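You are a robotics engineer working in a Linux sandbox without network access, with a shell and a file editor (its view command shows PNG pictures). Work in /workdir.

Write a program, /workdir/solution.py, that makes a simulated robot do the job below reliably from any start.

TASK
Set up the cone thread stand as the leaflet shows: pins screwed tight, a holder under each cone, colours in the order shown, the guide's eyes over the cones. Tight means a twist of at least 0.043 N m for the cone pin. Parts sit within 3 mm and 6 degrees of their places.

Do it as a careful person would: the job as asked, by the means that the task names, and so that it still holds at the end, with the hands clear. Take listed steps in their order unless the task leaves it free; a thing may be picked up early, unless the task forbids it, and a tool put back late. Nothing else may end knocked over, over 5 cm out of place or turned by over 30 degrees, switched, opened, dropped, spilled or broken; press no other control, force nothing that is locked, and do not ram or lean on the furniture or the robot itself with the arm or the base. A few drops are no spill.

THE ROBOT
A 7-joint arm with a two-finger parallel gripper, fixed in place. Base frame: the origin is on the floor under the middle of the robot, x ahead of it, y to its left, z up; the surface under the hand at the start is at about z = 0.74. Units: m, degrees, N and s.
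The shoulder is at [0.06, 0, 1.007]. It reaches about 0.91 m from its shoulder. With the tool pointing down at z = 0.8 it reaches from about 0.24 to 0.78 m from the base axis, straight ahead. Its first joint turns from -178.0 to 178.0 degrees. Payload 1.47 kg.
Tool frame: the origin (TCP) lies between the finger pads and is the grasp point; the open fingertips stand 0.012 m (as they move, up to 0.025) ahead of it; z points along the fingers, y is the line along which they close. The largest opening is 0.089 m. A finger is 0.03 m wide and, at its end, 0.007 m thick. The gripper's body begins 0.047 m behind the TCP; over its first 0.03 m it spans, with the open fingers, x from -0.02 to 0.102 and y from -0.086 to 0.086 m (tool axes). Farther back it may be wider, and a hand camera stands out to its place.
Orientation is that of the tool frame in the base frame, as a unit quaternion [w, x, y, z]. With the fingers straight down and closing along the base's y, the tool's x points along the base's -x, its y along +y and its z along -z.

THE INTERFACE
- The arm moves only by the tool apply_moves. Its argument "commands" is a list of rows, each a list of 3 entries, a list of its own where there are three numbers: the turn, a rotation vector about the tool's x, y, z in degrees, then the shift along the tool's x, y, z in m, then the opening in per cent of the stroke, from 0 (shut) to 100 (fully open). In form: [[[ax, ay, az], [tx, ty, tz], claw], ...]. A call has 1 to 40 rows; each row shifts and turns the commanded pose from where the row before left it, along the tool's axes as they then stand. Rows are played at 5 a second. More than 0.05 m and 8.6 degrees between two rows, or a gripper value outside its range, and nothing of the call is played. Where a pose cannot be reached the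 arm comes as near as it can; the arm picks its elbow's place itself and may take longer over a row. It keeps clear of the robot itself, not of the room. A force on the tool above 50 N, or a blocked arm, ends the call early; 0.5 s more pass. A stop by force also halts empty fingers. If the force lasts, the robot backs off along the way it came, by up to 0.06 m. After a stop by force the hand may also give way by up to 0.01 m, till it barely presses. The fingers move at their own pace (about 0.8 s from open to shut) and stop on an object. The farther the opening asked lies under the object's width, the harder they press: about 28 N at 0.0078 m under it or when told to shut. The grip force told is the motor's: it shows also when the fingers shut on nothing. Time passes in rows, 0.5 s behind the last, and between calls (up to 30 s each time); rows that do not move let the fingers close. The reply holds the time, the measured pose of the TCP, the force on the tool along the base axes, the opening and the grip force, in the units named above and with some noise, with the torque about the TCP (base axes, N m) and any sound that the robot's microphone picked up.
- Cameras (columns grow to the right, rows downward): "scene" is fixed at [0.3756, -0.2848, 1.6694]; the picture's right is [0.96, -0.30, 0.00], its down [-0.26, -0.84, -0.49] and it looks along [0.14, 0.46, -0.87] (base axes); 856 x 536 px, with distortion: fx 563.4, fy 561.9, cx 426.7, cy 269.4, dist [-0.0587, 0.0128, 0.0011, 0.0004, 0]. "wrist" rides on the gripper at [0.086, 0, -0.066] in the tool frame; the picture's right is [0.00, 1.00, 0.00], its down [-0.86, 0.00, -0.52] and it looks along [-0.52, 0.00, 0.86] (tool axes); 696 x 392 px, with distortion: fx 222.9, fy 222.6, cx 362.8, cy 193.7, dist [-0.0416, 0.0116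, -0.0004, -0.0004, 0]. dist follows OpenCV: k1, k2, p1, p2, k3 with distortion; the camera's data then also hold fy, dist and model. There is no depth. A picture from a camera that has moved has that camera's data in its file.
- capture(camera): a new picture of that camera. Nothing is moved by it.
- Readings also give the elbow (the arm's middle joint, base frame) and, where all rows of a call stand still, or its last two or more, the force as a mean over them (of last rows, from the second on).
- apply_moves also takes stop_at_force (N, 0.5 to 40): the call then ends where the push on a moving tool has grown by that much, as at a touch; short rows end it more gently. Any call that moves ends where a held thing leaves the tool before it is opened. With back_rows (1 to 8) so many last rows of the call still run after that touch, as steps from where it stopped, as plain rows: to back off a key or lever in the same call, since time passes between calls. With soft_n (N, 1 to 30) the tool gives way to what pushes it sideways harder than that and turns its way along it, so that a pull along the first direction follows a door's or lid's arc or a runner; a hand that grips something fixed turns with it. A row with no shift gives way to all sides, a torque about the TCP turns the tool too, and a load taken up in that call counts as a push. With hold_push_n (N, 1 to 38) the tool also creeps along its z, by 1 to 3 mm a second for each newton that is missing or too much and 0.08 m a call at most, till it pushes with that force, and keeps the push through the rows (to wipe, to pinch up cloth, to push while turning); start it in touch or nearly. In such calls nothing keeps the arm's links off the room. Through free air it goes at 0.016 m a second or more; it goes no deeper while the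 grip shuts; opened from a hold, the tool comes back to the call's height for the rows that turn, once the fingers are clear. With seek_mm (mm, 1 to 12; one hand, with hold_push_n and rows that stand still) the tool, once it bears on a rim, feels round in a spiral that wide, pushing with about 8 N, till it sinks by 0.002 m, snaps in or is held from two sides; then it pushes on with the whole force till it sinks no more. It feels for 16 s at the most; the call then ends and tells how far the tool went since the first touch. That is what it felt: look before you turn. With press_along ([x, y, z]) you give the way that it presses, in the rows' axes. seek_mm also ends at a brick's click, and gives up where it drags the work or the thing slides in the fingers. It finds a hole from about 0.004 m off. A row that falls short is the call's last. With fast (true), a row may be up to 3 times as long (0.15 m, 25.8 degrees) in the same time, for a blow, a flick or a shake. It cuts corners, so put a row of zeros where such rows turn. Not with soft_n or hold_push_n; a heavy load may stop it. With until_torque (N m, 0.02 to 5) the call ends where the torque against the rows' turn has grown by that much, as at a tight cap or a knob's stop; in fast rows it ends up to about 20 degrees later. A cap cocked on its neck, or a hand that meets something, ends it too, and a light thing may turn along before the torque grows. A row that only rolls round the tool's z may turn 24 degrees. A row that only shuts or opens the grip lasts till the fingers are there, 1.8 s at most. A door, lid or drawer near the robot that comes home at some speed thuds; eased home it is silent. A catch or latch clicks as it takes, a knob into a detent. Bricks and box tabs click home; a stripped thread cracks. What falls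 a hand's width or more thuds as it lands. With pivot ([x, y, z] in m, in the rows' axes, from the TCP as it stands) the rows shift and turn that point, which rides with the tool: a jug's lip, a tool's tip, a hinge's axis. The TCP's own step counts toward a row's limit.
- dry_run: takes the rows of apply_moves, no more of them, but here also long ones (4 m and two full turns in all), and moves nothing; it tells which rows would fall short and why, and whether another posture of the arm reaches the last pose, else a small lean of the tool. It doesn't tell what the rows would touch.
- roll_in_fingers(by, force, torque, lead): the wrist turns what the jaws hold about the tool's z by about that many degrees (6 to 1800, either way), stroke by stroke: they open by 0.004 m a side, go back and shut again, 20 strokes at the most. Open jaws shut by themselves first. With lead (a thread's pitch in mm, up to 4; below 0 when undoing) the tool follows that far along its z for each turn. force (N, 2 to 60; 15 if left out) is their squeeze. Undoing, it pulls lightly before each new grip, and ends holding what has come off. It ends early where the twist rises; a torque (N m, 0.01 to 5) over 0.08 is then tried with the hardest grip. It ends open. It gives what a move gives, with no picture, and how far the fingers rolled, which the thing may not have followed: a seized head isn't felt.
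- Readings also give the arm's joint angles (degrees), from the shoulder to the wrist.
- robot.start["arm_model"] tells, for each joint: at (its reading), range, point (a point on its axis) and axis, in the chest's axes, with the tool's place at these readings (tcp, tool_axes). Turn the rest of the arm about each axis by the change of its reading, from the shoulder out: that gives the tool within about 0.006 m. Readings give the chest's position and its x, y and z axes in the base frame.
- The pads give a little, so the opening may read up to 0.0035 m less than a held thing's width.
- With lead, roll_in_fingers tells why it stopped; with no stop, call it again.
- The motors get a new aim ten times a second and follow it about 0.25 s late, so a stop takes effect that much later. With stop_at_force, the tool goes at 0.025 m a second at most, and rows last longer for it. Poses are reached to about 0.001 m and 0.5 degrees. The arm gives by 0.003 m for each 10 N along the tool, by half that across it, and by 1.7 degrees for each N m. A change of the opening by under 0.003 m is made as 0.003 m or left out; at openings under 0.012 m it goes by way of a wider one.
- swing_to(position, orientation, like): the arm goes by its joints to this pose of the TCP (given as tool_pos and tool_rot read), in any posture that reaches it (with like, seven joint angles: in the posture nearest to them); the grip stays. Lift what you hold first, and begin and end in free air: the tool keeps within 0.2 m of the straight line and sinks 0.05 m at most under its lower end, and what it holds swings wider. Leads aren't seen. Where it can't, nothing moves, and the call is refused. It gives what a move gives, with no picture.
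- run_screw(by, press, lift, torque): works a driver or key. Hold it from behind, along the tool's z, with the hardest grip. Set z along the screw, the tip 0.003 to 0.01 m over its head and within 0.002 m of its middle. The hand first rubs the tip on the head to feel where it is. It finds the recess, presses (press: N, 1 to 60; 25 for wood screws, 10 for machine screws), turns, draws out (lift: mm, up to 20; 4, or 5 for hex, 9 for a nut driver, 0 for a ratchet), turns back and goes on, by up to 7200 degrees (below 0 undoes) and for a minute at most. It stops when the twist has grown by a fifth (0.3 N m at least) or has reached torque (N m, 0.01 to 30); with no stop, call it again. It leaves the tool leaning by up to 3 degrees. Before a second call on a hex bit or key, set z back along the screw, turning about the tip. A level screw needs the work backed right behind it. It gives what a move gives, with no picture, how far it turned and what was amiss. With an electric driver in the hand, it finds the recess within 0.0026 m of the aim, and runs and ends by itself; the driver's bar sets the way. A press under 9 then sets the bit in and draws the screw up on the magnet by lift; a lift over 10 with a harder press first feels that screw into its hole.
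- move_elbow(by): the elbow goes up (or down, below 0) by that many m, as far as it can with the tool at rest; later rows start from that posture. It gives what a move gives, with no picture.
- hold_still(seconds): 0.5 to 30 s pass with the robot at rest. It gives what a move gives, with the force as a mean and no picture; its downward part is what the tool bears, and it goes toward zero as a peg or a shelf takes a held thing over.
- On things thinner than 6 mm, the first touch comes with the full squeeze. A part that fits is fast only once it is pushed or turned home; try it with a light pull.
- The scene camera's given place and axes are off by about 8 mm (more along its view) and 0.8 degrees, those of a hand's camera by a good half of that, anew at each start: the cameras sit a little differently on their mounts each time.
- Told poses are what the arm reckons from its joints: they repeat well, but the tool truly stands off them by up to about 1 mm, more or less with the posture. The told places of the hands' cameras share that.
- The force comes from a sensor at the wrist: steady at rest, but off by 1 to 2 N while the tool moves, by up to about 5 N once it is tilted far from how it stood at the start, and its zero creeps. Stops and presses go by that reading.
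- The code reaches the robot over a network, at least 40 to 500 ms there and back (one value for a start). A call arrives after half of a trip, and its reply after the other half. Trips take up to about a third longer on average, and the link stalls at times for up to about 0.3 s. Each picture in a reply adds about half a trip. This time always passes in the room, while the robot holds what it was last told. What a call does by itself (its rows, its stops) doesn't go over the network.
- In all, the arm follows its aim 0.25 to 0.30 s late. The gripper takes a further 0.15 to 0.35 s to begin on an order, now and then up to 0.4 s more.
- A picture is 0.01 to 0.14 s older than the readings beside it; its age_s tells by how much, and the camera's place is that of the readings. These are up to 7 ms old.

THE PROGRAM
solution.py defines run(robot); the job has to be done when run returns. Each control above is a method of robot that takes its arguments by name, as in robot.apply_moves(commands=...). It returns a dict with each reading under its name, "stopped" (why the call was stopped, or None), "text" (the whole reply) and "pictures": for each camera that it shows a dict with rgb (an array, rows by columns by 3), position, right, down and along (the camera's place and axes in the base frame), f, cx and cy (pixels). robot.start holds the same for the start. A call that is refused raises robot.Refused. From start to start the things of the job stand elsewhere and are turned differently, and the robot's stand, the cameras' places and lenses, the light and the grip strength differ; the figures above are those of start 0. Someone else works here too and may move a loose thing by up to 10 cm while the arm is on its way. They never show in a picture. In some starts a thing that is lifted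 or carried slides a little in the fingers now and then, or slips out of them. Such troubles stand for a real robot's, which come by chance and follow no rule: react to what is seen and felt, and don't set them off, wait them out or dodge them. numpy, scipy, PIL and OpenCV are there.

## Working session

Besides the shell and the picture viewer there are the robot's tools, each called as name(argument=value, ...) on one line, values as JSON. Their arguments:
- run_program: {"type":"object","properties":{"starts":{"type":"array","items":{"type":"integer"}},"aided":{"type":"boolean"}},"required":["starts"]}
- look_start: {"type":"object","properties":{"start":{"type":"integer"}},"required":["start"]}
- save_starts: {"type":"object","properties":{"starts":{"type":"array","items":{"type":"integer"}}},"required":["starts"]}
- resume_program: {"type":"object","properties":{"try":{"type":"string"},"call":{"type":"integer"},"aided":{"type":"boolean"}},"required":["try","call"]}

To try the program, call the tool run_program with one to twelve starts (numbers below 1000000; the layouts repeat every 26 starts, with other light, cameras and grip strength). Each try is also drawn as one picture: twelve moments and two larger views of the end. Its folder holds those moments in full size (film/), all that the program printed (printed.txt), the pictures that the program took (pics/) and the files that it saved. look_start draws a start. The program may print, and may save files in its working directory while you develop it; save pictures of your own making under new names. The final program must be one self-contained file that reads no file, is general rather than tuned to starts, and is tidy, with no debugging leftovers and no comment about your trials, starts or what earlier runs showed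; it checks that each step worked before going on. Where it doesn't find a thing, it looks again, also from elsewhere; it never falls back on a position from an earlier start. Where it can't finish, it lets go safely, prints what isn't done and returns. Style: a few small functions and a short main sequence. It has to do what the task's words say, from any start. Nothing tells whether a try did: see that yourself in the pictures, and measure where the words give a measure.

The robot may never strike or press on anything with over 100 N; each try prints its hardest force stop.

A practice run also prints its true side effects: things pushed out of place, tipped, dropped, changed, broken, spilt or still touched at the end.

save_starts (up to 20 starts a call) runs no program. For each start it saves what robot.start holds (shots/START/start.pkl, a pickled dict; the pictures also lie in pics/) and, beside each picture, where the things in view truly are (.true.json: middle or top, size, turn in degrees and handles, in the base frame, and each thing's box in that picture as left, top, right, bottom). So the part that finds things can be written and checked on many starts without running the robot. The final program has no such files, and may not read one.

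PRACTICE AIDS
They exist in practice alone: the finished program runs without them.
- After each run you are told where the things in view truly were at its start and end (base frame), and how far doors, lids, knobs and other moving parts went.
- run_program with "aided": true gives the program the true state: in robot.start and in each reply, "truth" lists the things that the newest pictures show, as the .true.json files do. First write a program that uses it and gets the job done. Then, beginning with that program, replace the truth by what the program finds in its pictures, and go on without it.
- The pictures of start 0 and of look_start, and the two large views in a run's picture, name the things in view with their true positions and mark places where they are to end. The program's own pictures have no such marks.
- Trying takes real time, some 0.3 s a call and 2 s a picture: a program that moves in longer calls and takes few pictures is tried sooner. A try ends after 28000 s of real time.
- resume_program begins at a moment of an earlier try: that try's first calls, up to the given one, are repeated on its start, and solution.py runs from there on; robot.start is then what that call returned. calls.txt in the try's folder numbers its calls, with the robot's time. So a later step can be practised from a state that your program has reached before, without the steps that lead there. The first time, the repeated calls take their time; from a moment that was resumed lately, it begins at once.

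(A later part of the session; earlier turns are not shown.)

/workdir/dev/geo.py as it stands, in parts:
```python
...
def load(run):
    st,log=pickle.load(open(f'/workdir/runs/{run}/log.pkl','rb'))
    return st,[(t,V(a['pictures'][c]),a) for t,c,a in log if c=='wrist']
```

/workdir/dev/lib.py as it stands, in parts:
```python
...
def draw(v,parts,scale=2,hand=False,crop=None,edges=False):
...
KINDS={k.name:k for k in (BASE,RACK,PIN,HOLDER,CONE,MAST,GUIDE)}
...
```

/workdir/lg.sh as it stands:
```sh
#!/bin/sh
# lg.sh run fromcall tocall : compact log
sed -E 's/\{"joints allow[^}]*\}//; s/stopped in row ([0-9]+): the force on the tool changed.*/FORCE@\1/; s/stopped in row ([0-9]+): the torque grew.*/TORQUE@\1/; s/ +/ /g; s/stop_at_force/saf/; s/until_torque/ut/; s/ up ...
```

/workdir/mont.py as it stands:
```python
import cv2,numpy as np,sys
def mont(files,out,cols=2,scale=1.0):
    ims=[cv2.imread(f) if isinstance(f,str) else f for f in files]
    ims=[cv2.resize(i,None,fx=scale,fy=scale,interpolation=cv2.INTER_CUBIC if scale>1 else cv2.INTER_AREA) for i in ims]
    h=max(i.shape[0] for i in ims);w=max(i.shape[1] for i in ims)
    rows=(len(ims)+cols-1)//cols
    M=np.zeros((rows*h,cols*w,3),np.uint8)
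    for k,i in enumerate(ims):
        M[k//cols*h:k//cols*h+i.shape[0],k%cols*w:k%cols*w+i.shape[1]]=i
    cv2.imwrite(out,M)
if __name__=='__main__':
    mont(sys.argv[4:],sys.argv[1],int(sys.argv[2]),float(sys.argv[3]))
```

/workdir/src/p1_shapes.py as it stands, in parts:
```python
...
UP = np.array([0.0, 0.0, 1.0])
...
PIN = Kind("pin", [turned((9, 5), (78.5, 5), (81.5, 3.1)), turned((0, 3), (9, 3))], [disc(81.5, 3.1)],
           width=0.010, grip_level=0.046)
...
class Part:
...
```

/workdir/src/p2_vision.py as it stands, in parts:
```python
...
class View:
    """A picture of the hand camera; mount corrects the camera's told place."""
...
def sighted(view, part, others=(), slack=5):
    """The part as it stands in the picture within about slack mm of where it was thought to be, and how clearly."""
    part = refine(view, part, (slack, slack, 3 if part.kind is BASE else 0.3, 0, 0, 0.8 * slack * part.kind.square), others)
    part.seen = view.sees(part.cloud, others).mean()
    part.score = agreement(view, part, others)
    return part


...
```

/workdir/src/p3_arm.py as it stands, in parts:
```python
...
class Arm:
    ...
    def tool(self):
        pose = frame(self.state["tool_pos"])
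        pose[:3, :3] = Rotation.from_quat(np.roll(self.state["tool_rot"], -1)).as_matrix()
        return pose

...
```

run_program(starts=[1,2,4,5,6,7,9,10], aided=true)

```text
start 1: the program ran to its end; ended at 984 s after 500 calls; force stops 0; side effects: none; picture: runs/013_start1/film.png
truly, at the start (base frame, m): cone stand base middle [0.659, 0.291, 0.764], turned 168.0 degrees; cone holder middle [0.402, 0.085, 0.757], turned 83.0 degrees; thread cone middle [0.721, 0.113, 0.79], turned 102.0 degrees; cone holder middle [0.601, 0.109, 0.757], turned 14.0 degrees; thread cone middle [0.406, -0.037, 0.79], turned 106.0 degrees; cone holder middle [0.512, 0.155, 0.757], turned 79.0 degrees; thread cone middle [0.657, -0.039, 0.79], turned -173.0 degrees; square mast middle [0.65, 0.475, 0.834], turned -90.0 degrees; thread guide middle [0.427, 0.453, 0.753], turned -100.0 degrees; cone pin middle [0.51, 0.475, 0.784], turned -90.0 degrees; cone pin middle [0.555, 0.475, 0.784], turned -90.0 degrees; cone pin middle [0.6, 0.475, 0.784], turned -90.0 degrees; plain roller middle [0.56, -0.11, 0.758], turned -90.0 degrees; leader roller middle [0.568, -0.166, 0.758], turned -90.0 degrees; leader roller middle [0.568, -0.222, 0.758], turned -90.0 degrees; plain roller middle [0.56, -0.278, 0.758], turned -90.0 degrees
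truly, at the end (base frame, m): cone stand base middle [0.658, 0.29, 0.764], turned 168.0 degrees; cone holder middle [0.584, 0.326, 0.775], turned 101.0 degrees; thread cone middle [0.742, 0.292, 0.812], turned 105.0 degrees; cone holder middle [0.741, 0.292, 0.775], turned 2.0 degrees; thread cone middle [0.664, 0.31, 0.812], turned 123.0 degrees; cone holder middle [0.663, 0.309, 0.775], turned 148.0 degrees; thread cone middle [0.586, 0.327, 0.812], turned -156.0 degrees; square mast middle [0.65, 0.25, 0.848], turned -103.0 degrees; thread guide middle [0.655, 0.276, 0.93], turned 167.0 degrees; cone pin middle [0.741, 0.292, 0.79], turned -55.0 degrees; cone pin middle [0.662, 0.309, 0.79], turned -42.0 degrees; cone pin middle [0.584, 0.326, 0.79], turned -86.0 degrees; cone stand leaflet middle [0.924, 0.322, 0.873], turned -90.0 degrees; plain roller middle [0.56, -0.11, 0.758], turned -90.0 degrees
truly, parts that move: pink mailer right inner wall turns from 90 (shut) to 0 (open) degrees: 0 at the start, 0 to 0 on the way, 0 at the end
cpu 37

start 2: the program ran to its end; ended at 520 s after 318 calls; force stops 0; side effects: none; picture: runs/013_start2/film.png
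truly, at the start (base frame, m): cone stand base middle [0.212, 0.625, 0.764], turned 133.0 degrees; cone holder middle [0.358, 0.295, 0.757], turned 61.0 degrees; thread cone middle [0.23, 0.435, 0.79], turned -142.0 degrees; cone holder middle [0.368, 0.433, 0.757], turned -10.0 degrees; thread cone middle [0.177, 0.333, 0.79], turned 24.0 degrees; cone holder middle [0.268, 0.74, 0.757], turned 163.0 degrees; thread cone middle [0.402, 0.557, 0.79], turned 13.0 degrees; square mast middle [0.088, 0.76, 0.834], turned -45.0 degrees; thread guide middle [0.037, 0.537, 0.753], turned 79.0 degrees; cone pin middle [-0.011, 0.661, 0.784], turned -45.0 degrees; cone pin middle [0.021, 0.693, 0.784], turned -45.0 degrees; cone pin middle [0.053, 0.725, 0.784], turned -45.0 degrees; plain roller middle [0.439, 0.283, 0.758], turned -45.0 degrees; leader roller middle [0.484, 0.249, 0.758], turned -45.0 degrees; leader roller middle [0.523, 0.209, 0.758], turned -45.0 degrees; plain roller middle [0.557, 0.164, 0.758], turned -45.0 degrees
truly, at the end (base frame, m): cone stand base middle [0.212, 0.625, 0.764], turned 133.0 degrees; cone holder middle [0.358, 0.295, 0.757], turned 61.0 degrees; thread cone middle [0.23, 0.435, 0.79], turned -142.0 degrees; cone holder middle [0.368, 0.433, 0.757], turned -10.0 degrees; thread cone middle [0.177, 0.333, 0.79], turned 24.0 degrees; cone holder middle [0.268, 0.74, 0.757], turned 163.0 degrees; thread cone middle [0.402, 0.557, 0.79], turned 13.0 degrees; square mast middle [0.088, 0.76, 0.834], turned -45.0 degrees; thread guide middle [0.037, 0.537, 0.753], turned 79.0 degrees; cone pin middle [0.28, 0.58, 0.79], turned -23.0 degrees; cone pin middle [0.226, 0.638, 0.79], turned -78.0 degrees; cone pin middle [0.053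, 0.725, 0.784], turned -45.0 degrees; binding pack middle [-0.258, 0.852, 0.748], turned 39.0 degrees; cone stand leaflet middle [0.425, 0.815, 0.873], turned -46.0 degrees
truly, parts that move: pink mailer right inner wall turns from 90 (shut) to 0 (open) degrees: 0 at the start, 0 to 0 on the way, 0 at the end
EXC KeyError(Kind(name='pin', solids=[<<run_path>.Solid object at 0x7f9858ba9480>, <<run_path>.Solid object at 0x7f98584e0950>], marks=[<<run_path>.Solid object at 0x7f98584e0a50>], width=0.01, grip_level=0.046, square=False))
cpu 24

start 4: the program ran to its end; ended at 91 s after 38 calls; force stops 0; side effects: none; picture: runs/013_start4/film.png
truly, at the start (base frame, m): cone stand base middle [0.515, 0.236, 0.764], turned -118.0 degrees; cone holder middle [0.622, -0.016, 0.757], turned -56.0 degrees; thread cone middle [0.743, 0.355, 0.79], turned -12.0 degrees; cone holder middle [0.702, 0.151, 0.757], turned 92.0 degrees; thread cone middle [0.723, -0.055, 0.79], turned -173.0 degrees; cone holder middle [0.75, 0.061, 0.757], turned 142.0 degrees; thread cone middle [0.506, -0.037, 0.79], turned -62.0 degrees; square mast middle [0.65, 0.425, 0.834], turned -90.0 degrees; thread guide middle [0.54, 0.54, 0.753], turned 4.0 degrees; cone pin middle [0.51, 0.425, 0.784], turned -90.0 degrees; cone pin middle [0.555, 0.425, 0.784], turned -90.0 degrees; cone pin middle [0.6, 0.425, 0.784], turned -90.0 degrees; plain roller middle [0.56, -0.16, 0.758], turned -90.0 degrees; leader roller middle [0.568, -0.216, 0.758], turned -90.0 degrees; leader roller middle [0.568, -0.272, 0.758], turned -90.0 degrees; plain roller middle [0.56, -0.328, 0.758], turned -90.0 degrees
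truly, at the end (base frame, m): cone stand base middle [0.515, 0.236, 0.764], turned -118.0 degrees; cone holder middle [0.622, -0.016, 0.757], turned -56.0 degrees; thread cone middle [0.743, 0.355, 0.79], turned -12.0 degrees; cone holder middle [0.702, 0.151, 0.757], turned 92.0 degrees; thread cone middle [0.723, -0.055, 0.79], turned -173.0 degrees; cone holder middle [0.75, 0.061, 0.757], turned 142.0 degrees; thread cone middle [0.506, -0.037, 0.79], turned -62.0 degrees; square mast middle [0.65, 0.425, 0.834], turned -90.0 degrees; thread guide middle [0.54, 0.54, 0.753], turned 4.0 degrees; cone pin middle [0.537, 0.315, 0.796], turned -93.0 degrees; cone pin middle [0.555, 0.425, 0.784], turned -90.0 degrees; cone pin middle [0.6, 0.425, 0.784], turned -90.0 degrees; cone stand leaflet middle [0.924, 0.236, 0.873], turned -92.0 degrees; address label middle [0.673, 0.73, 0.815], turned -90.0 degrees; binding pack middle [0.47, 0.735, 0.748], turned -6.0 degrees
truly, parts that move: pink mailer right inner wall turns from 90 (shut) to 0 (open) degrees: 0 at the start, 0 to 0 on the way, 0 at the end
EXC KeyError(Kind(name='pin', solids=[<<run_path>.Solid object at 0x7f0e0cf89480>, <<run_path>.Solid object at 0x7f0e0c65c950>], marks=[<<run_path>.Solid object at 0x7f0e0c65ca50>], width=0.01, grip_level=0.046, square=False))
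cpu 22

start 5: the program ran to its end; ended at 551 s after 239 calls; force stops 0; side effects: none; picture: runs/013_start5/film.png
truly, at the start (base frame, m): cone stand base middle [0.611, 0.219, 0.764], turned 84.0 degrees; cone holder middle [0.546, -0.01, 0.757], turned 46.0 degrees; thread cone middle [0.747, 0.339, 0.79], turned -84.0 degrees; cone holder middle [0.444, -0.004, 0.757], turned 152.0 degrees; thread cone middle [0.64, 0.043, 0.79], turned -87.0 degrees; cone holder middle [0.76, -0.102, 0.757], turned -80.0 degrees; thread cone middle [0.483, 0.106, 0.79], turned 157.0 degrees; square mast middle [0.65, 0.425, 0.834], turned -90.0 degrees; thread guide middle [0.599, 0.557, 0.753], turned -115.0 degrees; cone pin middle [0.51, 0.425, 0.784], turned -90.0 degrees; cone pin middle [0.555, 0.425, 0.784], turned -90.0 degrees; cone pin middle [0.6, 0.425, 0.784], turned -90.0 degrees
truly, at the end (base frame, m): cone stand base middle [0.611, 0.219, 0.764], turned 84.0 degrees; cone holder middle [0.546, -0.01, 0.757], turned 46.0 degrees; thread cone middle [0.747, 0.339, 0.79], turned -84.0 degrees; cone holder middle [0.444, -0.004, 0.757], turned 152.0 degrees; thread cone middle [0.64, 0.043, 0.79], turned -87.0 degrees; cone holder middle [0.76, -0.102, 0.757], turned -80.0 degrees; thread cone middle [0.483, 0.106, 0.79], turned 157.0 degrees; thread guide middle [0.599, 0.557, 0.753], turned -115.0 degrees; cone pin middle [0.621, 0.137, 0.79], turned -79.0 degrees; cone pin middle [0.63, 0.217, 0.79], turned -126.0 degrees; cone pin middle [0.639, 0.296, 0.79], turned -35.0 degrees; cone stand leaflet middle [0.923, 0.275, 0.873], turned -92.0 degrees; address label middle [0.673, 0.73, 0.815], turned -90.0 degrees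; label feeder middle [0.711, 0.73, 0.777], turned -90.0 degrees
truly, parts that move: pink mailer right inner wall turns from 90 (shut) to 0 (open) degrees: 0 at the start, 0 to 0 on the way, 0 at the end
EXC Refused('row 1 steps farther than a row can; nothing moved')
cpu 28

start 6: the program ran to its end; ended at 195 s after 71 calls; force stops 0; side effects: none; picture: runs/013_start6/film.png
truly, at the start (base frame, m): cone stand base middle [0.261, 0.448, 0.764], turned 39.0 degrees; cone holder middle [0.523, 0.316, 0.757], turned -96.0 degrees; thread cone middle [0.418, 0.364, 0.79], turned 123.0 degrees; cone holder middle [0.328, 0.3, 0.757], turned 155.0 degrees; thread cone middle [0.388, 0.211, 0.79], turned -12.0 degrees; cone holder middle [0.419, 0.597, 0.757], turned -138.0 degrees; thread cone middle [0.566, 0.399, 0.79], turned 33.0 degrees; square mast middle [0.23, 0.619, 0.834], turned -45.0 degrees; thread guide middle [0.094, 0.639, 0.753], turned 18.0 degrees; cone pin middle [0.131, 0.52, 0.784], turned -45.0 degrees; cone pin middle [0.163, 0.552, 0.784], turned -45.0 degrees; cone pin middle [0.194, 0.583, 0.784], turned -45.0 degrees; binding pack middle [-0.117, 0.711, 0.748], turned 39.0 degrees; address label middle [0.03, 0.851, 0.815], turned -45.0 degrees
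truly, at the end (base frame, m): cone stand base middle [0.261, 0.448, 0.764], turned 39.0 degrees; cone holder middle [0.523, 0.316, 0.757], turned -96.0 degrees; thread cone middle [0.418, 0.364, 0.79], turned 123.0 degrees; cone holder middle [0.328, 0.3, 0.757], turned 155.0 degrees; thread cone middle [0.388, 0.211, 0.79], turned -12.0 degrees; cone holder middle [0.419, 0.597, 0.757], turned -138.0 degrees; thread cone middle [0.566, 0.399, 0.79], turned 33.0 degrees; square mast middle [0.23, 0.619, 0.834], turned -45.0 degrees; thread guide middle [0.094, 0.639, 0.753], turned 18.0 degrees; cone pin middle [0.211, 0.383, 0.79], turned 17.0 degrees; cone pin middle [0.163, 0.552, 0.784], turned -45.0 degrees; cone pin middle [0.194, 0.583, 0.784], turned -45.0 degrees; cone stand leaflet middle [0.539, 0.691, 0.873], turned -44.0 degrees; plain roller middle [0.58, 0.141, 0.758], turned -45.0 degrees
truly, parts that move: pink mailer right inner wall turns from 90 (shut) to 0 (open) degrees: 0 at the start, 0 to 0 on the way, 0 at the end
EXC Refused('row 1 steps farther than a row can; nothing moved')
cpu 21

start 7: the program ran to its end; ended at 457 s after 273 calls; force stops 0; side effects: none; picture: runs/013_start7/film.png
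truly, at the start (base frame, m): cone stand base middle [0.547, 0.238, 0.764], turned -86.0 degrees; cone holder middle [0.507, 0.0, 0.757], turned 125.0 degrees; thread cone middle [0.434, 0.087, 0.79], turned 88.0 degrees; cone holder middle [0.677, 0.132, 0.757], turned 140.0 degrees; thread cone middle [0.661, -0.056, 0.79], turned 146.0 degrees; cone holder middle [0.365, -0.052, 0.757], turned 178.0 degrees; thread cone middle [0.392, 0.323, 0.79], turned 122.0 degrees; square mast middle [0.6, 0.425, 0.834], turned -90.0 degrees; thread guide middle [0.415, 0.503, 0.753], turned 2.0 degrees; cone pin middle [0.46, 0.425, 0.784], turned -90.0 degrees; cone pin middle [0.505, 0.425, 0.784], turned -90.0 degrees; cone pin middle [0.55, 0.425, 0.784], turned -90.0 degrees; plain roller middle [0.51, -0.16, 0.758], turned -90.0 degrees; leader roller middle [0.518, -0.216, 0.758], turned -90.0 degrees; leader roller middle [0.518, -0.272, 0.758], turned -90.0 degrees; plain roller middle [0.51, -0.328, 0.758], turned -90.0 degrees
truly, at the end (base frame, m): cone stand base middle [0.547, 0.238, 0.764], turned -86.0 degrees; cone holder middle [0.507, 0.0, 0.757], turned 125.0 degrees; thread cone middle [0.434, 0.087, 0.79], turned 88.0 degrees; cone holder middle [0.677, 0.132, 0.757], turned 140.0 degrees; thread cone middle [0.661, -0.056, 0.79], turned 146.0 degrees; cone holder middle [0.365, -0.052, 0.757], turned 178.0 degrees; thread cone middle [0.392, 0.323, 0.79], turned 122.0 degrees; square mast middle [0.6, 0.425, 0.834], turned -90.0 degrees; thread guide middle [0.415, 0.503, 0.753], turned 2.0 degrees; cone pin middle [0.522, 0.316, 0.79], turned -86.0 degrees; cone pin middle [0.505, 0.425, 0.784], turned -90.0 degrees; cone pin middle [0.55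, 0.425, 0.784], turned -90.0 degrees; cone stand leaflet middle [0.851, 0.168, 0.873], turned -85.0 degrees; address label middle [0.623, 0.73, 0.815], turned -90.0 degrees; binding pack middle [0.42, 0.735, 0.748], turned -6.0 degrees; label feeder middle [0.661, 0.73, 0.777], turned -90.0 degrees
truly, parts that move: pink mailer right inner wall turns from 90 (shut) to 0 (open) degrees: 0 at the start, 0 to 0 on the way, 0 at the end
EXC Trouble("the pin didn't get tight")
cpu 24

start 9: the program ran to its end; ended at 967 s after 635 calls; force stops 0; side effects: none; picture: runs/013_start9/film.png
truly, at the start (base frame, m): cone stand base middle [0.596, 0.384, 0.764], turned 179.0 degrees; cone holder middle [0.402, 0.219, 0.757], turned 165.0 degrees; thread cone middle [0.509, 0.218, 0.79], turned 32.0 degrees; cone holder middle [0.649, 0.044, 0.757], turned 72.0 degrees; thread cone middle [0.367, 0.324, 0.79], turned 36.0 degrees; cone holder middle [0.617, 0.259, 0.757], turned 76.0 degrees; thread cone middle [0.437, 0.113, 0.79], turned -67.0 degrees; square mast middle [0.6, 0.475, 0.834], turned -90.0 degrees; thread guide middle [0.513, 0.645, 0.753], turned 107.0 degrees; cone pin middle [0.46, 0.475, 0.784], turned -90.0 degrees; cone pin middle [0.505, 0.475, 0.784], turned -90.0 degrees; cone pin middle [0.55, 0.475, 0.784], turned -90.0 degrees; plain roller middle [0.51, -0.11, 0.758], turned -90.0 degrees; leader roller middle [0.518, -0.166, 0.758], turned -90.0 degrees; leader roller middle [0.518, -0.222, 0.758], turned -90.0 degrees; plain roller middle [0.51, -0.278, 0.758], turned -90.0 degrees
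truly, at the end (base frame, m): cone stand base middle [0.597, 0.384, 0.764], turned 179.0 degrees; cone holder middle [0.402, 0.219, 0.757], turned 165.0 degrees; thread cone middle [0.509, 0.218, 0.79], turned 32.0 degrees; cone holder middle [0.649, 0.044, 0.757], turned 72.0 degrees; thread cone middle [0.367, 0.324, 0.79], turned 36.0 degrees; cone holder middle [0.617, 0.259, 0.757], turned 76.0 degrees; thread cone middle [0.437, 0.113, 0.79], turned -67.0 degrees; square mast middle [0.6, 0.475, 0.834], turned -90.0 degrees; thread guide middle [0.513, 0.645, 0.753], turned 107.0 degrees; cone pin middle [0.677, 0.402, 0.793], turned 173.0 degrees; cone pin middle [0.597, 0.403, 0.79], turned -73.0 degrees; cone pin middle [0.55, 0.475, 0.784], turned -90.0 degrees; cone stand leaflet middle [0.874, 0.29, 0.873], turned -90.0 degrees; address label middle [0.623, 0.78, 0.815], turned -90.0 degrees; label feeder middle [0.661, 0.78, 0.777], turned -90.0 degrees; binding pack middle [0.42, 0.785, 0.748], turned -6.0 degrees
truly, parts that move: pink mailer right inner wall turns from 90 (shut) to 0 (open) degrees: 0 at the start, 0 to 0 on the way, 0 at the end
EXC Trouble("the pin didn't get tight")
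cpu 27

start 10: the program ran to its end; ended at 1388 s after 604 calls; force stops 0; side effects: cone guide is still touched; picture: runs/013_start10/film.png
truly, at the start (base frame, m): cone stand base middle [0.521, 0.313, 0.764], turned -97.0 degrees; cone holder middle [0.667, 0.064, 0.757], turned -153.0 degrees; thread cone middle [0.675, 0.384, 0.79], turned 78.0 degrees; cone holder middle [0.662, 0.285, 0.757], turned -83.0 degrees; thread cone middle [0.434, 0.12, 0.79], turned -102.0 degrees; cone holder middle [0.493, 0.031, 0.757], turned -6.0 degrees; thread cone middle [0.394, 0.313, 0.79], turned -84.0 degrees; square mast middle [0.6, 0.475, 0.834], turned -90.0 degrees; thread guide middle [0.543, 0.621, 0.753], turned -16.0 degrees; cone pin middle [0.46, 0.475, 0.784], turned -90.0 degrees; cone pin middle [0.505, 0.475, 0.784], turned -90.0 degrees; cone pin middle [0.55, 0.475, 0.784], turned -90.0 degrees
truly, at the end (base frame, m): cone stand base middle [0.52, 0.313, 0.764], turned -97.0 degrees; cone holder middle [0.502, 0.316, 0.775], turned -129.0 degrees; thread cone middle [0.512, 0.396, 0.812], turned 25.0 degrees; cone holder middle [0.511, 0.395, 0.775], turned -74.0 degrees; thread cone middle [0.502, 0.317, 0.812], turned -50.0 degrees; cone holder middle [0.492, 0.236, 0.775], turned -45.0 degrees; thread cone middle [0.492, 0.237, 0.812], turned -31.0 degrees; square mast middle [0.561, 0.308, 0.848], turned -97.0 degrees; thread guide middle [0.536, 0.312, 0.979], turned -97.0 degrees; cone stand leaflet middle [0.879, 0.274, 0.873], turned -91.0 degrees
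truly, parts that move: pink mailer right inner wall turns from 90 (shut) to 0 (open) degrees: 0 at the start, 0 to 0 on the way, 0 at the end
EXC Trouble("the guide didn't go in")
cpu 42
```

```bash
cd /workdir; for s in 2 4; do echo == $s; grep -n -A25 Traceback runs/013_start$s/log.txt | cut -c1-150 | tail -22; done; ./lg.sh 013_start4 15 40 170 | head -70
```

```text
== 2
396-  File "solution.py", line 986, in run
397-    bench.fit(pin, at)
398-    ~~~~~~~~~^^^^^^^^^
399-  File "solution.py", line 1025, in g
400-    r=f(*a,**k)
401-  File "solution.py", line 936, in fit
402-    self.take(part, goals, rise)
403-    ~~~~~~~~~^^^^^^^^^^^^^^^^^^^
404-  File "solution.py", line 1025, in g
405-    r=f(*a,**k)
406-  File "solution.py", line 858, in take
407-    self.reach_round(part, choose)
408-    ~~~~~~~~~~~~~~~~^^^^^^^^^^^^^^
409-  File "solution.py", line 1025, in g
410-    r=f(*a,**k)
411-  File "solution.py", line 840, in reach_round
412-    self.search(part, view)
413-    ~~~~~~~~~~~^^^^^^^^^^^^
414-  File "solution.py", line 1025, in g
415-    r=f(*a,**k)
416-  File "solution.py", line 824, in search
417-    for found in locate(part.kind, [view]):
== 4
72-  File "solution.py", line 987, in run
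73-    bench.screw(pin)
74-    ~~~~~~~~~~~^^^^^
75-  File "solution.py", line 1025, in g
76-    r=f(*a,**k)
77-  File "solution.py", line 950, in screw
78-    self.reach_round(pin, lambda: (first, tilt))
79-    ~~~~~~~~~~~~~~~~^^^^^^^^^^^^^^^^^^^^^^^^^^^^
80-  File "solution.py", line 1025, in g
81-    r=f(*a,**k)
82-  File "solution.py", line 840, in reach_round
83-    self.search(part, view)
84-    ~~~~~~~~~~~^^^^^^^^^^^^
85-  File "solution.py", line 1025, in g
86-    r=f(*a,**k)
87-  File "solution.py", line 824, in search
88-    for found in locate(part.kind, [view]):
89-                 ~~~~~~^^^^^^^^^^^^^^^^^^^
90-  File "solution.py", line 458, in locate
91-    found = [sighted(view, Part(kind, pose), slack=8) for view in views for pose in guesses(view, kind)]
92-                                                                                    ~~~~~~~^^^^^^^^^^^^
93-  File "solution.py", line 427, in guesses
 27.0 #15 . 14 [506.5 243.7 984.9] h-16.4 t0.1 F [0.2 0. 0. ] M-0.010 w88.7 J3 7 J7 46 
 30.7 #17 . 15 [507.4 244.6 984.6] h73.6 t-0.0 F [ 0.2 -0.1 -0.1] M0.010 w88.7 J3 12 J7 -44 
 34.6 #19 . 15 [507.4 243.6 984.7] h163.9 t-0.0 F [0.3 0.1 0.1] M0.010 w88.7 J3 17 J7 -134 
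 38.6 #20 -> mount [ 5.6 -4.1 -6.1] base[515.8 235.4 739.9] y-118.6 s1.5
 rack[581.2 427.8 740.2] y-0.5 s0.0
 mast[651.2 427.2 744.2] y-0.5 s0.0
 pin[511.2 428.4 744.2] y-0.5 s0.0
 pin[556.2 428. 744.2] y-0.5 s0.0
 pin[601.2 427.6 744.2] y-0.5 s0.0
 purplecone[722.8 -55.5 739.9] y0.0 s2.4
 orangecone[505. -38.5 739.9] y0.0 s2.3
 creamcone[743.4 353.7 739.9] y0.0 s1.1
 holder[703.1 149.2 740. ] y0.0 s3.5
 holder[750.9 59.5 740. ] y0.0 s3.0
 holder[621.9 -15.6 740. ] y0.0 s2.1
 guide[540.8 569.7 740.1] y4.4 s2.2

 38.6 #20 fit pin[511.2 428.4 744.2] y-0.5 (-80, -19)
 38.6 #20 take pin[511.2 428.4 744.2] y-0.5 . 0.021
 38.6 #20 reach_round pin[511.2 428.4 744.2] y-0.5 .
 38.6 #20 best_grip pin[511.2 428.4 744.2] y-0.5 . 0.021 .
 38.6 #20 -> ['1.876', '0', '0'] cpu0.6
 38.6 #21 . 26 [511.3 428.8 869.8] h-0.5 t0.2 F [ 0.4 -0.1 0.1] M0.010 w38.0 J3 -1 J7 44 
 64.2 #22 confirm pin[511.2 428.4 744.2] y-0.5
 64.2 #22 -> True pin[510.4 424.7 744.1] y-0.5 0.66
 64.2 #23 . 3 [511. 424.2 865.7] h-0.6 t-0.1 F [ 0.2 -0.2 0.2] M0.010 w38.0 J3 -1 J7 43 
 65.7 #24 . 4 {'saf': 8} [509.5 424.6 815.6] h-0.6 t-0.1 F [0.5 0. 0.2] M0.020 w38.0 J3 -1 J7 43 
 68.8 #25 confirm pin[510.4 424.7 744.1] y-0.5 2
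 68.8 #25 -> True pin[510.3 424.5 744.1] y-0.5 0.77
 68.8 #26 . 1 [509.6 424.7 815.7] h-0.6 t-0.1 F [0.4 0.1 0.2] M0.000 w10.0 J3 -1 J7 43 
 70.5 #27 . 6 [510.3 425.1 870. ] h-0.6 t-0.1 F [ 0.5 -0.1 -0.5] M0.000 w10.0 J3 -1 J7 44 
 72.4 #27 aim . 0.021
 72.4 #28 . 10 [536.1 314.6 846.9] h1.1 t-0.1 F [ 0.4 -0.1 -0.5] M0.010 w10.0 J3 -2 J7 31 
 75.3 #29 check_load
 75.3 #29 -> load [ 0.7 0.7 71.4] [-0.1 -0.1 0.1] 0.71
 75.3 #29 confirm base[515.8 235.4 739.9] y-118.6
 75.3 #29 -> True base[515.7 235.1 740.6] y-118.6 0.66
 75.3 #29 -> [536.8 315. 827. ] h1.3 t-0.1 cpu0.3
 75.3 #29 seat [536.8 315. 827. ] h1.3 t-0.1 0.003
 75.3 #30 . 3 [537.6 314.9 838.7] h1.6 t-0.1 F [ 0.3 -0.3 -0.2] M0.010 w10.0 J3 -2 J7 31 
 77.0 #31 . 3 [536.4 315.4 833.1] h1.6 t-0.1 F [ 0.6 -0.4 -0.3] M0.020 w10.0 J3 -2 J7 31 
 78.2 #32 . 6 {'saf': 4} [536.5 314.9 826.7] h1.0 t-0.1 F [ 0.3 -0.2 0.4] M0.020 w10.0 J3 -2 J7 31 FORCE@4
 79.8 #32 let_go pin[510.3 424.5 744.1] y-0.5 [537.3 314.4 755.6] h61.4 t180.0
 79.8 #33 . 1 [536.5 314.9 826.7] h1.0 t-0.1 F [ 0.3 -0.3 0.1] M0.010 w37.5 J3 -2 J7 31 
 81.2 #34 . 4 [536.6 315. 882.4] h1.0 t-0.1 F [ 0.5 -0.1 -0.2] M0.010 w37.5 J3 -2 J7 32 
 82.7 #34 inspect pin[537.3 314.4 755.6] y-118.6
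 82.7 #35 confirm base[515.7 235.1 740.6] y-118.6
 82.7 #35 -> True base[516.2 235.3 740.3] y-118.7 0.7
 82.7 #35 -> True 0.7 pin[537.9 314.7 755.1] y-118.7
 82.7 #35 screw pin[537.9 314.5 755.3] y-118.7
 82.7 #35 best_stroke pin[537.9 314.5 755.3] y-118.7 .
 82.7 #35 -> ['0', '302.067', '300.000'] cpu0.2
 82.7 #35 reach_round pin[537.9 314.5 755.3] y-118.7 .
 82.7 #36 . 29 [538.3 314.6 881.3] h-176.6 t-0.2 F [ 0.5 -0.2 0.2] M0.010 w37.5 J3 27 J7 -141 
 89.9 #37 . move_ 0 {'by': 0.1} [538.3 314.6 881.4] h-176.6 t-0.2 F [ 0.3 -0.1 0.2] M0.010 w37.5 J3 27 J7 -141 {'out of reach, approached as far as the arm can': 'row 1'}
 90.9 #38 confirm pin[537.9 314.5 755.3] y-118.7
 90.9 #38 -> False pin[537.9 314.5 755.3] y-118.7 0.3
 90.9 #38 search pin[537.9 314.5 755.3] y-118.7
 90.9 #38 Traceback (most recent call last):
 File "solution.py", line 1049, in run
 try:_run(_R(robot))
 ~~~~^^^^^^^^^^^
 File "solution.py", line 987, in run
 bench.screw(pin)
 ~~~~~~~~~~~^^^^^
 File "solution.py", line 1025, in g
 r=f(*a,**k)
 File "solution.py", line 950, in screw
 self.reach_round(pin, lambda: (first, tilt))
 ~~~~~~~~~~~~~~~~^^^^^^^^^^^^^^^^^^^^^^^^^^^^
```

View /workdir/runs/013_start1/film.png

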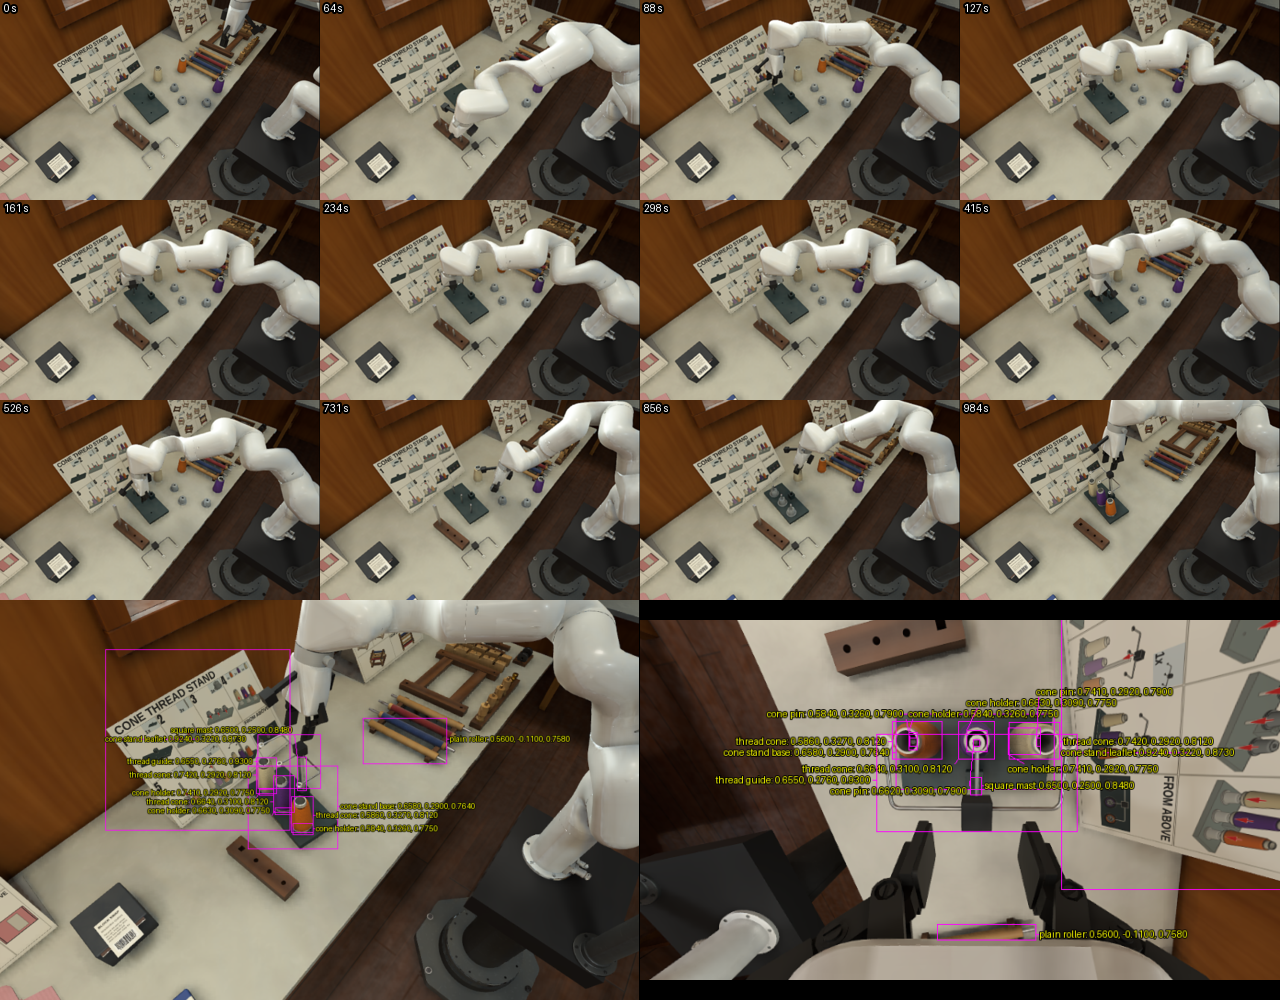

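```bash
cd /workdir && for s in 1 2 4 5 6 7 9 10; do echo $s $(stat -c %y runs/013_start$s/pics/* | sort | sed -n '1p;$p' | cut -c12-19) $(ls runs/013_start$s/pics/*.png | wc -l); done; ls runs/013_start4 runs/013_start4/pics | head -60; ./lg.sh 013_start2 300 330 150 | head -50
```

```text
1 00:00:00 00:00:00 64
2 00:00:00 00:00:00 28
4 00:00:00 00:00:00 16
5 00:00:00 00:00:00 31
6 00:00:00 00:00:00 17
7 00:00:00 00:00:00 17
9 00:00:00 00:00:00 24
10 00:00:00 00:00:00 66
runs/013_start4:
calls.txt
film
film.png
log.txt
looks.pkl
pics
printed.txt
solution.py

runs/013_start4/pics:
000_scene.json
000_scene.png
000_wrist.json
000_wrist.png
005_wrist.json
005_wrist.png
007_wrist.json
007_wrist.png
010_wrist.json
010_wrist.png
012_wrist.json
012_wrist.png
015_wrist.json
015_wrist.png
018_wrist.json
018_wrist.png
020_wrist.json
020_wrist.png
023_wrist.json
023_wrist.png
025_wrist.json
025_wrist.png
028_wrist.json
028_wrist.png
031_wrist.json
031_wrist.png
036_wrist.json
036_wrist.png
044_wrist.json
044_wrist.png
048_wrist.json
048_wrist.png
 498.8 #300 . 3 [225.5 638.3 826.5] h36.6 t-0.5 F [ 0.1 -0.6 -0.2] M0.080 w9.9 J3 -12 J7 34 
 500.0 #301 . 1 [225.5 638.3 826.5] h36.6 t-0.5 F [-0.2 -0.5 -0.2] M0.070 w9.9 J3 -12 J7 34 
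 500.9 #302 . 1 [225.6 638.3 826.5] h36.6 t-0.5 F [-0.3 -0.6 -0.3] M0.060 w9.9 J3 -12 J7 34 
 501.7 #303 . 1 [225.6 638.3 826.5] h36.6 t-0.5 F [-0.3 -0.5 -0.2] M0.050 w9.9 J3 -12 J7 34 
 502.6 #304 . 3 [225.7 638.4 826.5] h31.5 t-0.5 F [ 0.4 0. -0.3] M0.040 w9.9 J3 -12 J7 38 
 503.8 #305 . 3 [225.6 638.3 826.5] h26.5 t-0.6 F [-0.1 -0.4 -0.3] M0.040 w9.9 J3 -13 J7 43 
 505.1 #306 . 3 [225.7 638.4 826.5] h21.7 t-0.6 F [ 0.3 -0.2 -0.3] M0.070 w9.9 J3 -14 J7 47 
 506.3 #307 . 1 [225.7 638.4 826.5] h21.7 t-0.6 F [ 0.4 -0.1 -0.4] M0.050 w9.9 J3 -14 J7 47 
 507.1 #308 . 1 [225.7 638.4 826.5] h21.7 t-0.6 F [ 0.4 -0.2 -0.3] M0.040 w9.9 J3 -14 J7 47 
 508.0 #309 . 1 [225.7 638.4 826.5] h21.7 t-0.6 F [ 0.5 0. -0.3] M0.040 w9.9 J3 -14 J7 47 
 508.8 #310 . 3 [225.6 638.4 826.5] h16.9 t-0.6 F [-0.1 -0.2 -0.1] M0.090 w9.9 J3 -15 J7 52 
 510.1 #311 . 1 [225.6 638.4 826.5] h16.9 t-0.6 F [-0.2 -0.1 -0.3] M0.070 w9.9 J3 -15 J7 52 
 510.9 #312 . 1 [225.6 638.4 826.5] h16.8 t-0.6 F [-0.3 -0.2 -0.3] M0.060 w9.9 J3 -15 J7 52 
 511.8 #313 . 1 [225.6 638.4 826.5] h16.8 t-0.6 F [-0.4 -0.3 -0.3] M0.060 w9.9 J3 -15 J7 52 
 512.6 #313 let_go pin[225.3 639.4 755.3] y132.7 [225.3 639.4 749.3] h-47.3 t180.0
 512.6 #314 . 1 [225.6 638.3 826.5] h16.3 t-0.6 F [ 0.2 -0.2 -0.5] M0.000 w37.5 J3 -15 J7 52 
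 514.0 #315 . 4 [225.6 638.5 882.2] h16.3 t-0.6 F [ 0.6 -0.1 -0.5] M0.000 w37.5 J3 -15 J7 53 
 515.4 #315 inspect pin[225.3 639.4 749.3] y132.7
 515.4 #316 confirm base[211.2 626.1 740.5] y132.7
 515.4 #316 -> True base[211.1 626. 740.5] y132.7 0.79
 515.4 #316 -> True 0.86 pin[225. 639.4 749.4] y132.7
 515.4 #316 -> True cpu0.8
 515.4 #316 fit pin[ 52.5 726.8 744. ] y44.4 (80, -19)
 515.4 #316 take pin[ 52.5 726.8 744. ] y44.4 . 0.021
 515.4 #316 reach_round pin[ 52.5 726.8 744. ] y44.4 .
 515.4 #316 best_grip pin[ 52.5 726.8 744. ] y44.4 . 0.021 .
 515.4 #316 -> ['3.472', '45', '15'] cpu0.2
 515.4 #317 . 18 [ 52.4 721.1 871.9] h89.7 t14.7 F [ 0.6 -0.3 -0.6] M0.020 w37.5 J3 -1 J7 0 
 520.3 #318 confirm pin[ 52.5 726.8 744. ] y44.4
 520.3 #318 -> False pin[ 52.5 726.8 744. ] y44.4 0.36
 520.3 #318 search pin[ 52.5 726.8 744. ] y44.4
 520.3 #318 Traceback (most recent call last):
 File "solution.py", line 1049, in run
 try:_run(_R(robot))
 ~~~~^^^^^^^^^^^
 File "solution.py", line 986, in run
 bench.fit(pin, at)
 ~~~~~~~~~^^^^^^^^^
 File "solution.py", line 1025, in g
 r=f(*a,**k)
 File "solution.py", line 936, in fit
 self.take(part, goals, rise)
 ~~~~~~~~~^^^^^^^^^^^^^^^^^^^
 File "solution.py", line 1025, in g
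 r=f(*a,**k)
 File "solution.py", line 858, in take
 self.reach_round(part, choose)
 ~~~~~~~~~~~~~~~~^^^^^^^^^^^^^^
 File "solution.py", line 1025, in g
 r=f(*a,**k)
```

```bash
cd /workdir && cat dev/lib.py
```

```text
import sys,pickle,json,time,os
sys.path.insert(0,'/workdir');sys.path.insert(0,'/workdir/dev')
for _f in ('p1_shapes','p2_vision','p3_arm','p4_task'):
    _p=f'/workdir/src/{_f}.py'
    if os.path.exists(_p): exec(compile(open(_p).read(),_p,'exec'))
from mont import mont
np.set_printoptions(precision=3,suppress=True,linewidth=200)
KN={'cone stand base':BASE,'cone holder':HOLDER,'thread cone':CONE,'square mast':MAST,'cone pin':PIN,'thread guide':GUIDE}
def tool_of(s):
    p=frame(s['tool_pos']);p[:3,:3]=Rotation.from_quat(np.roll(s['tool_rot'],-1)).as_matrix();return p
def true_parts(T):
    out=[]
    for t in T:
        if t['name'] in KN:
            p=frame([*t['centre'][:2],t['foot_top_z'][0]],t['yaw'])
            if t['name']=='thread guide':p=p@frame([0,.0265,0])
            out.append(Part(KN[t['name']],p))
    m=[p for p in out if p.kind is MAST];pins=[p for p in out if p.kind is PIN]
    if m and pins and m[0].position[2]<.75:
        far=max(pins,key=lambda p:norm(p.position-m[0].position))
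        out.append(Part(RACK,frame([*m[0].position[:2],TABLE],bearing(m[0].position-far.position))@frame([-.07,0,0])))
    return out
def dataset(s):
    log,T=pickle.load(open(f'/workdir/runs/011_start{s}/log.pkl','rb'))
    return [(tag,View(p,tool_of(st),st['grip_width'],np.eye(4))) for tag,p,st in log],true_parts(T)
def draw(v,parts,scale=2,hand=False,crop=None,edges=False):
    im=np.ascontiguousarray((np.clip(v.rgb*200,0,255)).astype(np.uint8)[...,::-1]);im=cv2.resize(im,None,fx=scale,fy=scale,interpolation=cv2.INTER_CUBIC)
    def dot(u,c):
        for x,y in (u+.5)*scale-.5:
            if 0<=x<im.shape[1]-1 and 0<=y<im.shape[0]-1: cv2.circle(im,(int(round(x)),int(round(y))),0 if scale<3 else 1,c,-1)
    for p in parts:
        o=[q for q in parts if q is not p]
        dot(outline(v,p,o)[1],(0,255,0))
        if edges:
            e=match_edges(v,p,o,3);dot(e[1][e[3]>.03],(0,0,255))
    if hand:
        for s in hand_solids(round(v.opening/MM))[:-2]:
            dot(v.project(apply(v.tool,s.outline(apply(inv(v.tool),v.eye),.001)[0])),(255,0,255))
    if crop is not None:
        c,h=crop;c=(v.project(np.array(c))*scale).astype(int);h=int(h*scale)
        im=cv2.copyMakeBorder(im,h,h,h,h,0);c=np.clip(c,0,[im.shape[1]-2*h,im.shape[0]-2*h]);im=im[c[1]:c[1]+2*h,c[0]:c[0]+2*h]
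    return im
KINDS={k.name:k for k in (BASE,RACK,PIN,HOLDER,CONE,MAST,GUIDE)}
def loadD():
    out=[]
    for d,P in pickle.load(open('/workdir/tmp/D.pkl','rb')):
        v=View.__new__(View);v.__dict__.update(d);v.tones={t:np.pad(f,1) for t,f in tone_maps(v.rgb).items()}
        out.append((v,[Part(KINDS[k],p) for k,p in P]))
    return out
```

```bash
cd /workdir && cat runs/013_start4/pics/048_wrist.json; echo; head -5 runs/013_start4/calls.txt; tail -3 runs/013_start4/calls.txt; cat >> dev/lib.py <<'E'
import glob
def runlooks(name):
    d=f'/workdir/runs/{name}';L=pickle.load(open(d+'/looks.pkl','rb'));F=sorted(f for f in glob.glob(d+'/pics/*_wrist.png') if not os.path.basename(f).startswith('000'))
    F.sort(key=lambda f:int(os.path.basename(f).split('_')[0]))
    out={}
    for l,f in zip(L,F):
        pic=json.load(open(f[:-3]+'json'));pic['rgb']=cv2.imread(f)[...,::-1].copy()
        l['file']=f;l['pic']=pic;out[l['n']]=l
    return out
def view_of(l):
    v=View(l['pic'],l['tool'],l['opening'],l['mount'])
    P=[Part(KINDS[k],p.copy(),c,f) for k,p,c,f in l['parts']]
    return v,P
E
cat > dev/a1.py <<'E'
exec(open('/workdir/dev/lib.py').read())
ims=[]
for name in ('013_start4','013_start2'):
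    L=runlooks(name);l=L[max(L)];v,P=view_of(l)
    pin=min([p for p in P if p.kind is PIN],key=lambda p:norm(p.position-v.tool[:3,3]))
    s=sighted(v,pin,[p for p in P if p is not pin]);print(s.position,pin.position,s.score,[ (t['name'],t['centre']) for t in l['truth'] if 'pin' in t['name']])
    ims+=[draw(v,[],4,crop=(pin.position+UP*.04,70)),draw(v,[s],4,crop=(pin.position+UP*.04,70),edges=True)]
cv2.imwrite('tmp/a.png',np.vstack([np.hstack(ims[:2]),np.hstack(ims[2:])]))
E
OMP_NUM_THREADS=1 python3 dev/a1.py
```

```text
{"position": [0.4524, 0.3088, 0.9465], "right": [-0.0586, 0.9983, 0.001], "down": [0.853, 0.0496, 0.5198], "along": [0.5188, 0.0313, -0.8543], "f": 222.9, "cx": 362.8, "cy": 193.7, "fy": 222.6, "dist": [-0.0416, 0.0116, -0.0004, -0.0004, 0], "model": "radial", "age_s": 0.026}
1 1.4 s apply_moves
2 5.3 s swing_to
3 6.4 s apply_moves
4 6.6 s capture
5 9.6 s apply_moves
36 89.9 s apply_moves
37 90.9 s move_elbow
38 91.0 s capture
[0.538 0.317 0.755] [0.538 0.315 0.755] 0.2962962962962963 [('cone pin', [0.537, 0.315, 0.796]), ('cone pin', [0.555, 0.425, 0.784]), ('cone pin', [0.6, 0.425, 0.784])]
[0.052 0.725 0.744] [0.053 0.727 0.744] 0.358974358974359 [('cone pin', [0.28, 0.58, 0.79]), ('cone pin', [0.226, 0.638, 0.79]), ('cone pin', [0.053, 0.725, 0.784])]
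```

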